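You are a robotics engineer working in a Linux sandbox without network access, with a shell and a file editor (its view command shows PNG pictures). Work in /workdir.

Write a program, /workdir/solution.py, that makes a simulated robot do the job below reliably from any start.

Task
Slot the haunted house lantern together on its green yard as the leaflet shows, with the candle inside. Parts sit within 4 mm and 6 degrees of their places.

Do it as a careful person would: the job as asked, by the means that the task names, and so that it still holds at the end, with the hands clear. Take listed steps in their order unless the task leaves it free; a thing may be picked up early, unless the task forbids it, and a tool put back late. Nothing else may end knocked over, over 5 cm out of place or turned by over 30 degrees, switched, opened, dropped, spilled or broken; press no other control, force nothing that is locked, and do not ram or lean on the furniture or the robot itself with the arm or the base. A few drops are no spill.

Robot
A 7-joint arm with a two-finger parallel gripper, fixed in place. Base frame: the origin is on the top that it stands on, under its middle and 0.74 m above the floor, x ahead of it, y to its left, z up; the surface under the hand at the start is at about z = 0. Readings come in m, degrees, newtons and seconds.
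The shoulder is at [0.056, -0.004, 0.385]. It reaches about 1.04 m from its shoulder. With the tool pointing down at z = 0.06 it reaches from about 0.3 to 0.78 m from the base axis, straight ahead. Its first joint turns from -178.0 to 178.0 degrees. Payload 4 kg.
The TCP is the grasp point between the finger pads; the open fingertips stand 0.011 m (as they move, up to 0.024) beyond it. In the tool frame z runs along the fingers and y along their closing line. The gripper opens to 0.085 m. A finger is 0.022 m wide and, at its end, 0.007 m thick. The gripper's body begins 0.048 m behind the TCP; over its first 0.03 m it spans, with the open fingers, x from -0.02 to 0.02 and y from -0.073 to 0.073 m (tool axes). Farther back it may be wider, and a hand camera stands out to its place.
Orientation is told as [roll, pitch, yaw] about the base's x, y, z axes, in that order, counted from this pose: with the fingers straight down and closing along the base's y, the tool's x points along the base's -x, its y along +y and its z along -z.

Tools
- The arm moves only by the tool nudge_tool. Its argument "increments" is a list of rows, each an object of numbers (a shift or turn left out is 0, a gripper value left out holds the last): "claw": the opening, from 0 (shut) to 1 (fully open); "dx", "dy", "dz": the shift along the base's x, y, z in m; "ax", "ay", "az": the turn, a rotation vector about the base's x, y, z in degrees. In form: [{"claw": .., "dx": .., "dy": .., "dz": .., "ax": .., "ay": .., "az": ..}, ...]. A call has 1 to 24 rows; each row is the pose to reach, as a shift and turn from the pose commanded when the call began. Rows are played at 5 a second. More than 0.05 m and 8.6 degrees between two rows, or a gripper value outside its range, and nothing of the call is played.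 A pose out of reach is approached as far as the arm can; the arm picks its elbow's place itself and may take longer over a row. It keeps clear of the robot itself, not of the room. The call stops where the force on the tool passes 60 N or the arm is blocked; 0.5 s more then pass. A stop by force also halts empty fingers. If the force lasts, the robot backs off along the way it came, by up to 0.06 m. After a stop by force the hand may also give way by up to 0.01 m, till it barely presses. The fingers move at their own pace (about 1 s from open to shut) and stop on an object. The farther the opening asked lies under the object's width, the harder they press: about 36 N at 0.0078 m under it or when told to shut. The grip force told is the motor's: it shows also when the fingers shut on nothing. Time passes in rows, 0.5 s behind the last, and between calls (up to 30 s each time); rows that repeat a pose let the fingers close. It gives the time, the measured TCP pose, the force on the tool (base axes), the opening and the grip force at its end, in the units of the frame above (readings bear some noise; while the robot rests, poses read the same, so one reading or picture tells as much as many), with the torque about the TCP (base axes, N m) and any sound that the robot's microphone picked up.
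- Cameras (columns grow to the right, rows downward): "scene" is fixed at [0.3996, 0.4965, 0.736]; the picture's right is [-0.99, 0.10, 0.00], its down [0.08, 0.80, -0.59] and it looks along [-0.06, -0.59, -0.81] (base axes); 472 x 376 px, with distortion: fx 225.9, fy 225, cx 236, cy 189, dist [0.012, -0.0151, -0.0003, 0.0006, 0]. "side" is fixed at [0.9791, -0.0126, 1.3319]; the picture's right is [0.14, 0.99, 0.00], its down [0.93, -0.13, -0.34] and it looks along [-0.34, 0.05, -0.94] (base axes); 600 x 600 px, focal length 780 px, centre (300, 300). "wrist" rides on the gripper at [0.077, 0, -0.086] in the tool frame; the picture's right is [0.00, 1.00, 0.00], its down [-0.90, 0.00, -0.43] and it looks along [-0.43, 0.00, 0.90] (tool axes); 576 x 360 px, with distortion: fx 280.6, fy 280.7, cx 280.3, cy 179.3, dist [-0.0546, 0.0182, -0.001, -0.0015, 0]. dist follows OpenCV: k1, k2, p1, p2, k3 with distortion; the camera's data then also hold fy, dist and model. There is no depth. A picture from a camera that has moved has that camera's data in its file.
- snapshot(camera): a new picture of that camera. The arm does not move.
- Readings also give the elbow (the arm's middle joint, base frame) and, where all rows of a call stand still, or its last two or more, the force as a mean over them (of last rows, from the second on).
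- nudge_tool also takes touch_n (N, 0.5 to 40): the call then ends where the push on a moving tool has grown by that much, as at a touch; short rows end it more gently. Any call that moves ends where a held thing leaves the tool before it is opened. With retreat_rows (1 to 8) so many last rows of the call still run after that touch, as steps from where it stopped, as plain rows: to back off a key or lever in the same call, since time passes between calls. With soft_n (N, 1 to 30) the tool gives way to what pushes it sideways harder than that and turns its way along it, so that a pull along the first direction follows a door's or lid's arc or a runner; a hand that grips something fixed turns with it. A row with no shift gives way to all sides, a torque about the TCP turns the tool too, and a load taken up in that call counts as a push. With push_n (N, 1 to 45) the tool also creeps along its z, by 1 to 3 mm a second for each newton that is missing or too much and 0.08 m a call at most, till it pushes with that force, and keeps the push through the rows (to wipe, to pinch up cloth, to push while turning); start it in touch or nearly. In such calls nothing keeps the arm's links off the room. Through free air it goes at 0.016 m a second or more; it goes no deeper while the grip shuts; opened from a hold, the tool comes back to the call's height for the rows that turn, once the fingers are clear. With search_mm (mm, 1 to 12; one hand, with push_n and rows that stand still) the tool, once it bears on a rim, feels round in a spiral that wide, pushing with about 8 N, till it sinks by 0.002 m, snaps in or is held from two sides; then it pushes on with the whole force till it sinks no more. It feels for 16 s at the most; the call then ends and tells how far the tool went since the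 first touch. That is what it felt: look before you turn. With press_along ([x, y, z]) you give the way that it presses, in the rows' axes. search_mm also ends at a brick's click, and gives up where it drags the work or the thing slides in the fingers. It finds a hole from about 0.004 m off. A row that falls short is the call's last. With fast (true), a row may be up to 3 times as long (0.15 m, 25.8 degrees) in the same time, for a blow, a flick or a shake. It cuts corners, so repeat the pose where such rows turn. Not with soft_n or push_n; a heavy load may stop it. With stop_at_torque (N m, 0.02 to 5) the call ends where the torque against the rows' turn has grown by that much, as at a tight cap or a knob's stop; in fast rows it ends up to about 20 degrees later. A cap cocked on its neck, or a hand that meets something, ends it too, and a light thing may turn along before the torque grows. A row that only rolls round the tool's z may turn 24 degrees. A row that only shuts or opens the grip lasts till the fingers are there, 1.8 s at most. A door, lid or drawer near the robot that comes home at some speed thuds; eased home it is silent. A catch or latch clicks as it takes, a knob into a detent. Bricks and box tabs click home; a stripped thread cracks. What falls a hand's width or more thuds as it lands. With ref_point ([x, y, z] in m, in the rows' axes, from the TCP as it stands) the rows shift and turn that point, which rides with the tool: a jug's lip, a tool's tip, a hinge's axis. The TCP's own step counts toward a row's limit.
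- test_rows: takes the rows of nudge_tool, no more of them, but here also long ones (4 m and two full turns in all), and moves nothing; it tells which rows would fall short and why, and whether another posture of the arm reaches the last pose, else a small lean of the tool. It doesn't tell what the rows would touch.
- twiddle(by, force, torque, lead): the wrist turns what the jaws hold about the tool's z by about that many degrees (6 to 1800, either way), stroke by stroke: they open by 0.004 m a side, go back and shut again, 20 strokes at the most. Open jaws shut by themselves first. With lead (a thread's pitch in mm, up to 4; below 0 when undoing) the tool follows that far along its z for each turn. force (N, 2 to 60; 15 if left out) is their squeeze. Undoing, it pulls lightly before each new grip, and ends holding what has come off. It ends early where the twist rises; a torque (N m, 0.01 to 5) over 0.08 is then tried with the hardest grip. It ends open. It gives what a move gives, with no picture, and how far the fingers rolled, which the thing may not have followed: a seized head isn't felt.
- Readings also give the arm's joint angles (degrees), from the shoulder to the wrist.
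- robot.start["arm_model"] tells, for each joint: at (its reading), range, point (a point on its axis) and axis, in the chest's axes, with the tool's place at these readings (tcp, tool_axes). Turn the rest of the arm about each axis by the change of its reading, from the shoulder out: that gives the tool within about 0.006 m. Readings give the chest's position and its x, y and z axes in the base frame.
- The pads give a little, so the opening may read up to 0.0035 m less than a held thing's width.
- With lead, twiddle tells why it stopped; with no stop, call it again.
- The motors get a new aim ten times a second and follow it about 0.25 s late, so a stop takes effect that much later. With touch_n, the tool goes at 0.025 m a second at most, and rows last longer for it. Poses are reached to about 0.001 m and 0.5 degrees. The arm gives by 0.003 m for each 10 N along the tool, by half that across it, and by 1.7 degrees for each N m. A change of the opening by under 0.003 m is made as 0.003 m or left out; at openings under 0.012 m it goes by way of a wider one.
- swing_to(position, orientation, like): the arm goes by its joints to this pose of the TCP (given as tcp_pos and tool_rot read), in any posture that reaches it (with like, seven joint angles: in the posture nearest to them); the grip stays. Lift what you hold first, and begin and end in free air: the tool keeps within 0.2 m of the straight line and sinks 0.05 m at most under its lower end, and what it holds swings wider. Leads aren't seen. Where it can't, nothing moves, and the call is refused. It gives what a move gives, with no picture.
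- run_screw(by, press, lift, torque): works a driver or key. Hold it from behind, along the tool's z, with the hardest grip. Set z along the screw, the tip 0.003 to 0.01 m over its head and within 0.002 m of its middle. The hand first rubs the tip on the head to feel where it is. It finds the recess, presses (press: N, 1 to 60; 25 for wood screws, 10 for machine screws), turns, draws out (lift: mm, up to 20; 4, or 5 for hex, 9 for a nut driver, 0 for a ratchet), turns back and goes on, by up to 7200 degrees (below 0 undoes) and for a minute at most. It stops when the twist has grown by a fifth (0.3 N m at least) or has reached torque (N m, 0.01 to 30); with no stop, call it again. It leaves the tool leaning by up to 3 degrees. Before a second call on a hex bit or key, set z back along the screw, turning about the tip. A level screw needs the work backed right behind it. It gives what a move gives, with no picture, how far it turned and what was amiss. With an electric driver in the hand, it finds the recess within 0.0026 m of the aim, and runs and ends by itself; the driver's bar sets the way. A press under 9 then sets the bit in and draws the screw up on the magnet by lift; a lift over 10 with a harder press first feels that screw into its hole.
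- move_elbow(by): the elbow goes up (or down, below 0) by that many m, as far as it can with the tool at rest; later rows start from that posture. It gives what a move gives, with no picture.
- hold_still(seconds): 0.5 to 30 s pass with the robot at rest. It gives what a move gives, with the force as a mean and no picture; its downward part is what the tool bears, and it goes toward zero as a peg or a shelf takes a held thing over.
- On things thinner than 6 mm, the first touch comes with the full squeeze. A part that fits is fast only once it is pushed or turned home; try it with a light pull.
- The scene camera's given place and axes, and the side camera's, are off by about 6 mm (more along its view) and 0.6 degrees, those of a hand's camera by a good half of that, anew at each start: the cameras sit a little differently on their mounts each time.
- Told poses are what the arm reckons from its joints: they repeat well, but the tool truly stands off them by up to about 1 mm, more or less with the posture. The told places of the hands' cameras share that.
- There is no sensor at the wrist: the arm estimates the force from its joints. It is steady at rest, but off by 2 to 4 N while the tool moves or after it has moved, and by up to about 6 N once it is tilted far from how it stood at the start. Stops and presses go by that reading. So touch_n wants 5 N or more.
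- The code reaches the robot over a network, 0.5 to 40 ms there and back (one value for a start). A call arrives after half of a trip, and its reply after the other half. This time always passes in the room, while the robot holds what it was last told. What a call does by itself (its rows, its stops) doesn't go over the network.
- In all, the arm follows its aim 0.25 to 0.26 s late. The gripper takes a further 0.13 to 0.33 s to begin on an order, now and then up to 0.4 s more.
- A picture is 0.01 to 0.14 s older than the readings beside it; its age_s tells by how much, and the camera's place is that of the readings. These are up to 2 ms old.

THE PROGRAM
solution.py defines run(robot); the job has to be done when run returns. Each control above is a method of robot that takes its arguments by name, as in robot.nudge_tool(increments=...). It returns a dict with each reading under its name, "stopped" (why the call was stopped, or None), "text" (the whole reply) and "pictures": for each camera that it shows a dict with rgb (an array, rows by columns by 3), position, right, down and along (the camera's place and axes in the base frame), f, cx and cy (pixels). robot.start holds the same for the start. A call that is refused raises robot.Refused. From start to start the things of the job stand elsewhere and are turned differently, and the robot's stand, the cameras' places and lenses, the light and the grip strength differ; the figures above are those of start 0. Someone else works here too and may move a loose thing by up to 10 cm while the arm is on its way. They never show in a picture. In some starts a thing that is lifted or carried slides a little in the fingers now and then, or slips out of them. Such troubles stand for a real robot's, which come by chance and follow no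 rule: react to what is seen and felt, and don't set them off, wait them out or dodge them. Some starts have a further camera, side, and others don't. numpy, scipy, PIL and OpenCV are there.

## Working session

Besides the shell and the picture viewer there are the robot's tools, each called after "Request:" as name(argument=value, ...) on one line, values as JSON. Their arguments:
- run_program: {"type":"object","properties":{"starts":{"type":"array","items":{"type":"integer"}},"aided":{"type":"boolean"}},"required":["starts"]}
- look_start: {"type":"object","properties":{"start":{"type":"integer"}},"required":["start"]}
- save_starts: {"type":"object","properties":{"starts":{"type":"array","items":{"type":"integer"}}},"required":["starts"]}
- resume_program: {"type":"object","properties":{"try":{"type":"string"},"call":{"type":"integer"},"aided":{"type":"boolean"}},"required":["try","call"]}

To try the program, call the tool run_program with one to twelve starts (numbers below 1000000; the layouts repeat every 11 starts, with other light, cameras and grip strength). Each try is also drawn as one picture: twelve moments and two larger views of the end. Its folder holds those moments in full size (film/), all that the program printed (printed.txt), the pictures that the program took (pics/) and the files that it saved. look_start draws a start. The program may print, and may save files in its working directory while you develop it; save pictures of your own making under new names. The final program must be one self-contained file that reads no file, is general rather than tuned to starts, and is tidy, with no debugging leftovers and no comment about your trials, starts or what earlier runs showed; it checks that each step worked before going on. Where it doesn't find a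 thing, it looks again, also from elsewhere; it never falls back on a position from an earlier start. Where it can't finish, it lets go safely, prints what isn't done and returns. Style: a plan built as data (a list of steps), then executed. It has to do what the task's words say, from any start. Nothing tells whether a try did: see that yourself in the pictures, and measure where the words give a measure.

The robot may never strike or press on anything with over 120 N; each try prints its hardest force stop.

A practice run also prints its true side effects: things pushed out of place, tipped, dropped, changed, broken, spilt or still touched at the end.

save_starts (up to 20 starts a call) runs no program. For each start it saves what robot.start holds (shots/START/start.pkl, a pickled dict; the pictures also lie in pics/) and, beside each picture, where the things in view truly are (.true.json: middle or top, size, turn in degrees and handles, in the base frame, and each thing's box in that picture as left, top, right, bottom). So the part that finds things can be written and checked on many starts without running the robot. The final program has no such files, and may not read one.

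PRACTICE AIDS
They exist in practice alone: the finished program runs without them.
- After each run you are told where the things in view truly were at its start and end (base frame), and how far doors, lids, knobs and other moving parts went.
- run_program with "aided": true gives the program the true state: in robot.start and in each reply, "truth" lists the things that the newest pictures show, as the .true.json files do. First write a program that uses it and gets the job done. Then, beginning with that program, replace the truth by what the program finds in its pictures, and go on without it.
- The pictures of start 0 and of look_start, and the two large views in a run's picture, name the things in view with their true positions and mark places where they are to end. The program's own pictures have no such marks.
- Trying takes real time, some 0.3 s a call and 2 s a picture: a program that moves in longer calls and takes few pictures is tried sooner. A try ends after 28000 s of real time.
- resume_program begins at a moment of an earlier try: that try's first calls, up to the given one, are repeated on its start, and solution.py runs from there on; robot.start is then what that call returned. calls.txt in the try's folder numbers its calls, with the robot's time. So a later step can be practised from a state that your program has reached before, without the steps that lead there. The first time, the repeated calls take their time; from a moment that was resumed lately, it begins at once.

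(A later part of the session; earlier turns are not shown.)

View /tmp/ends030.png

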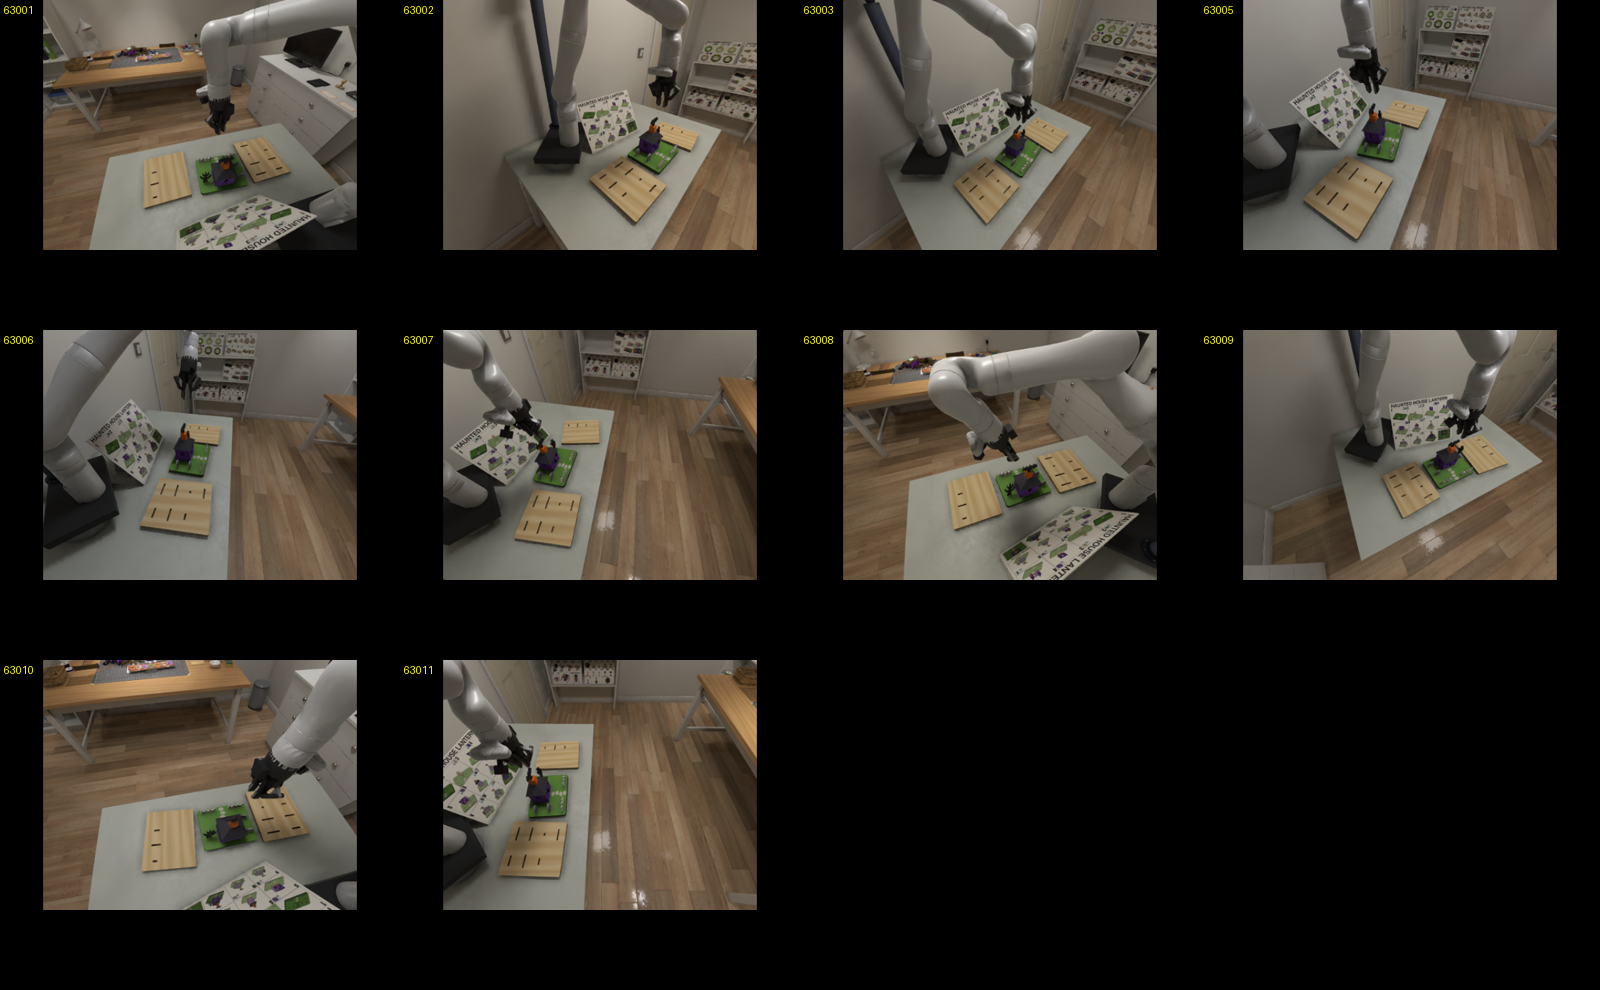

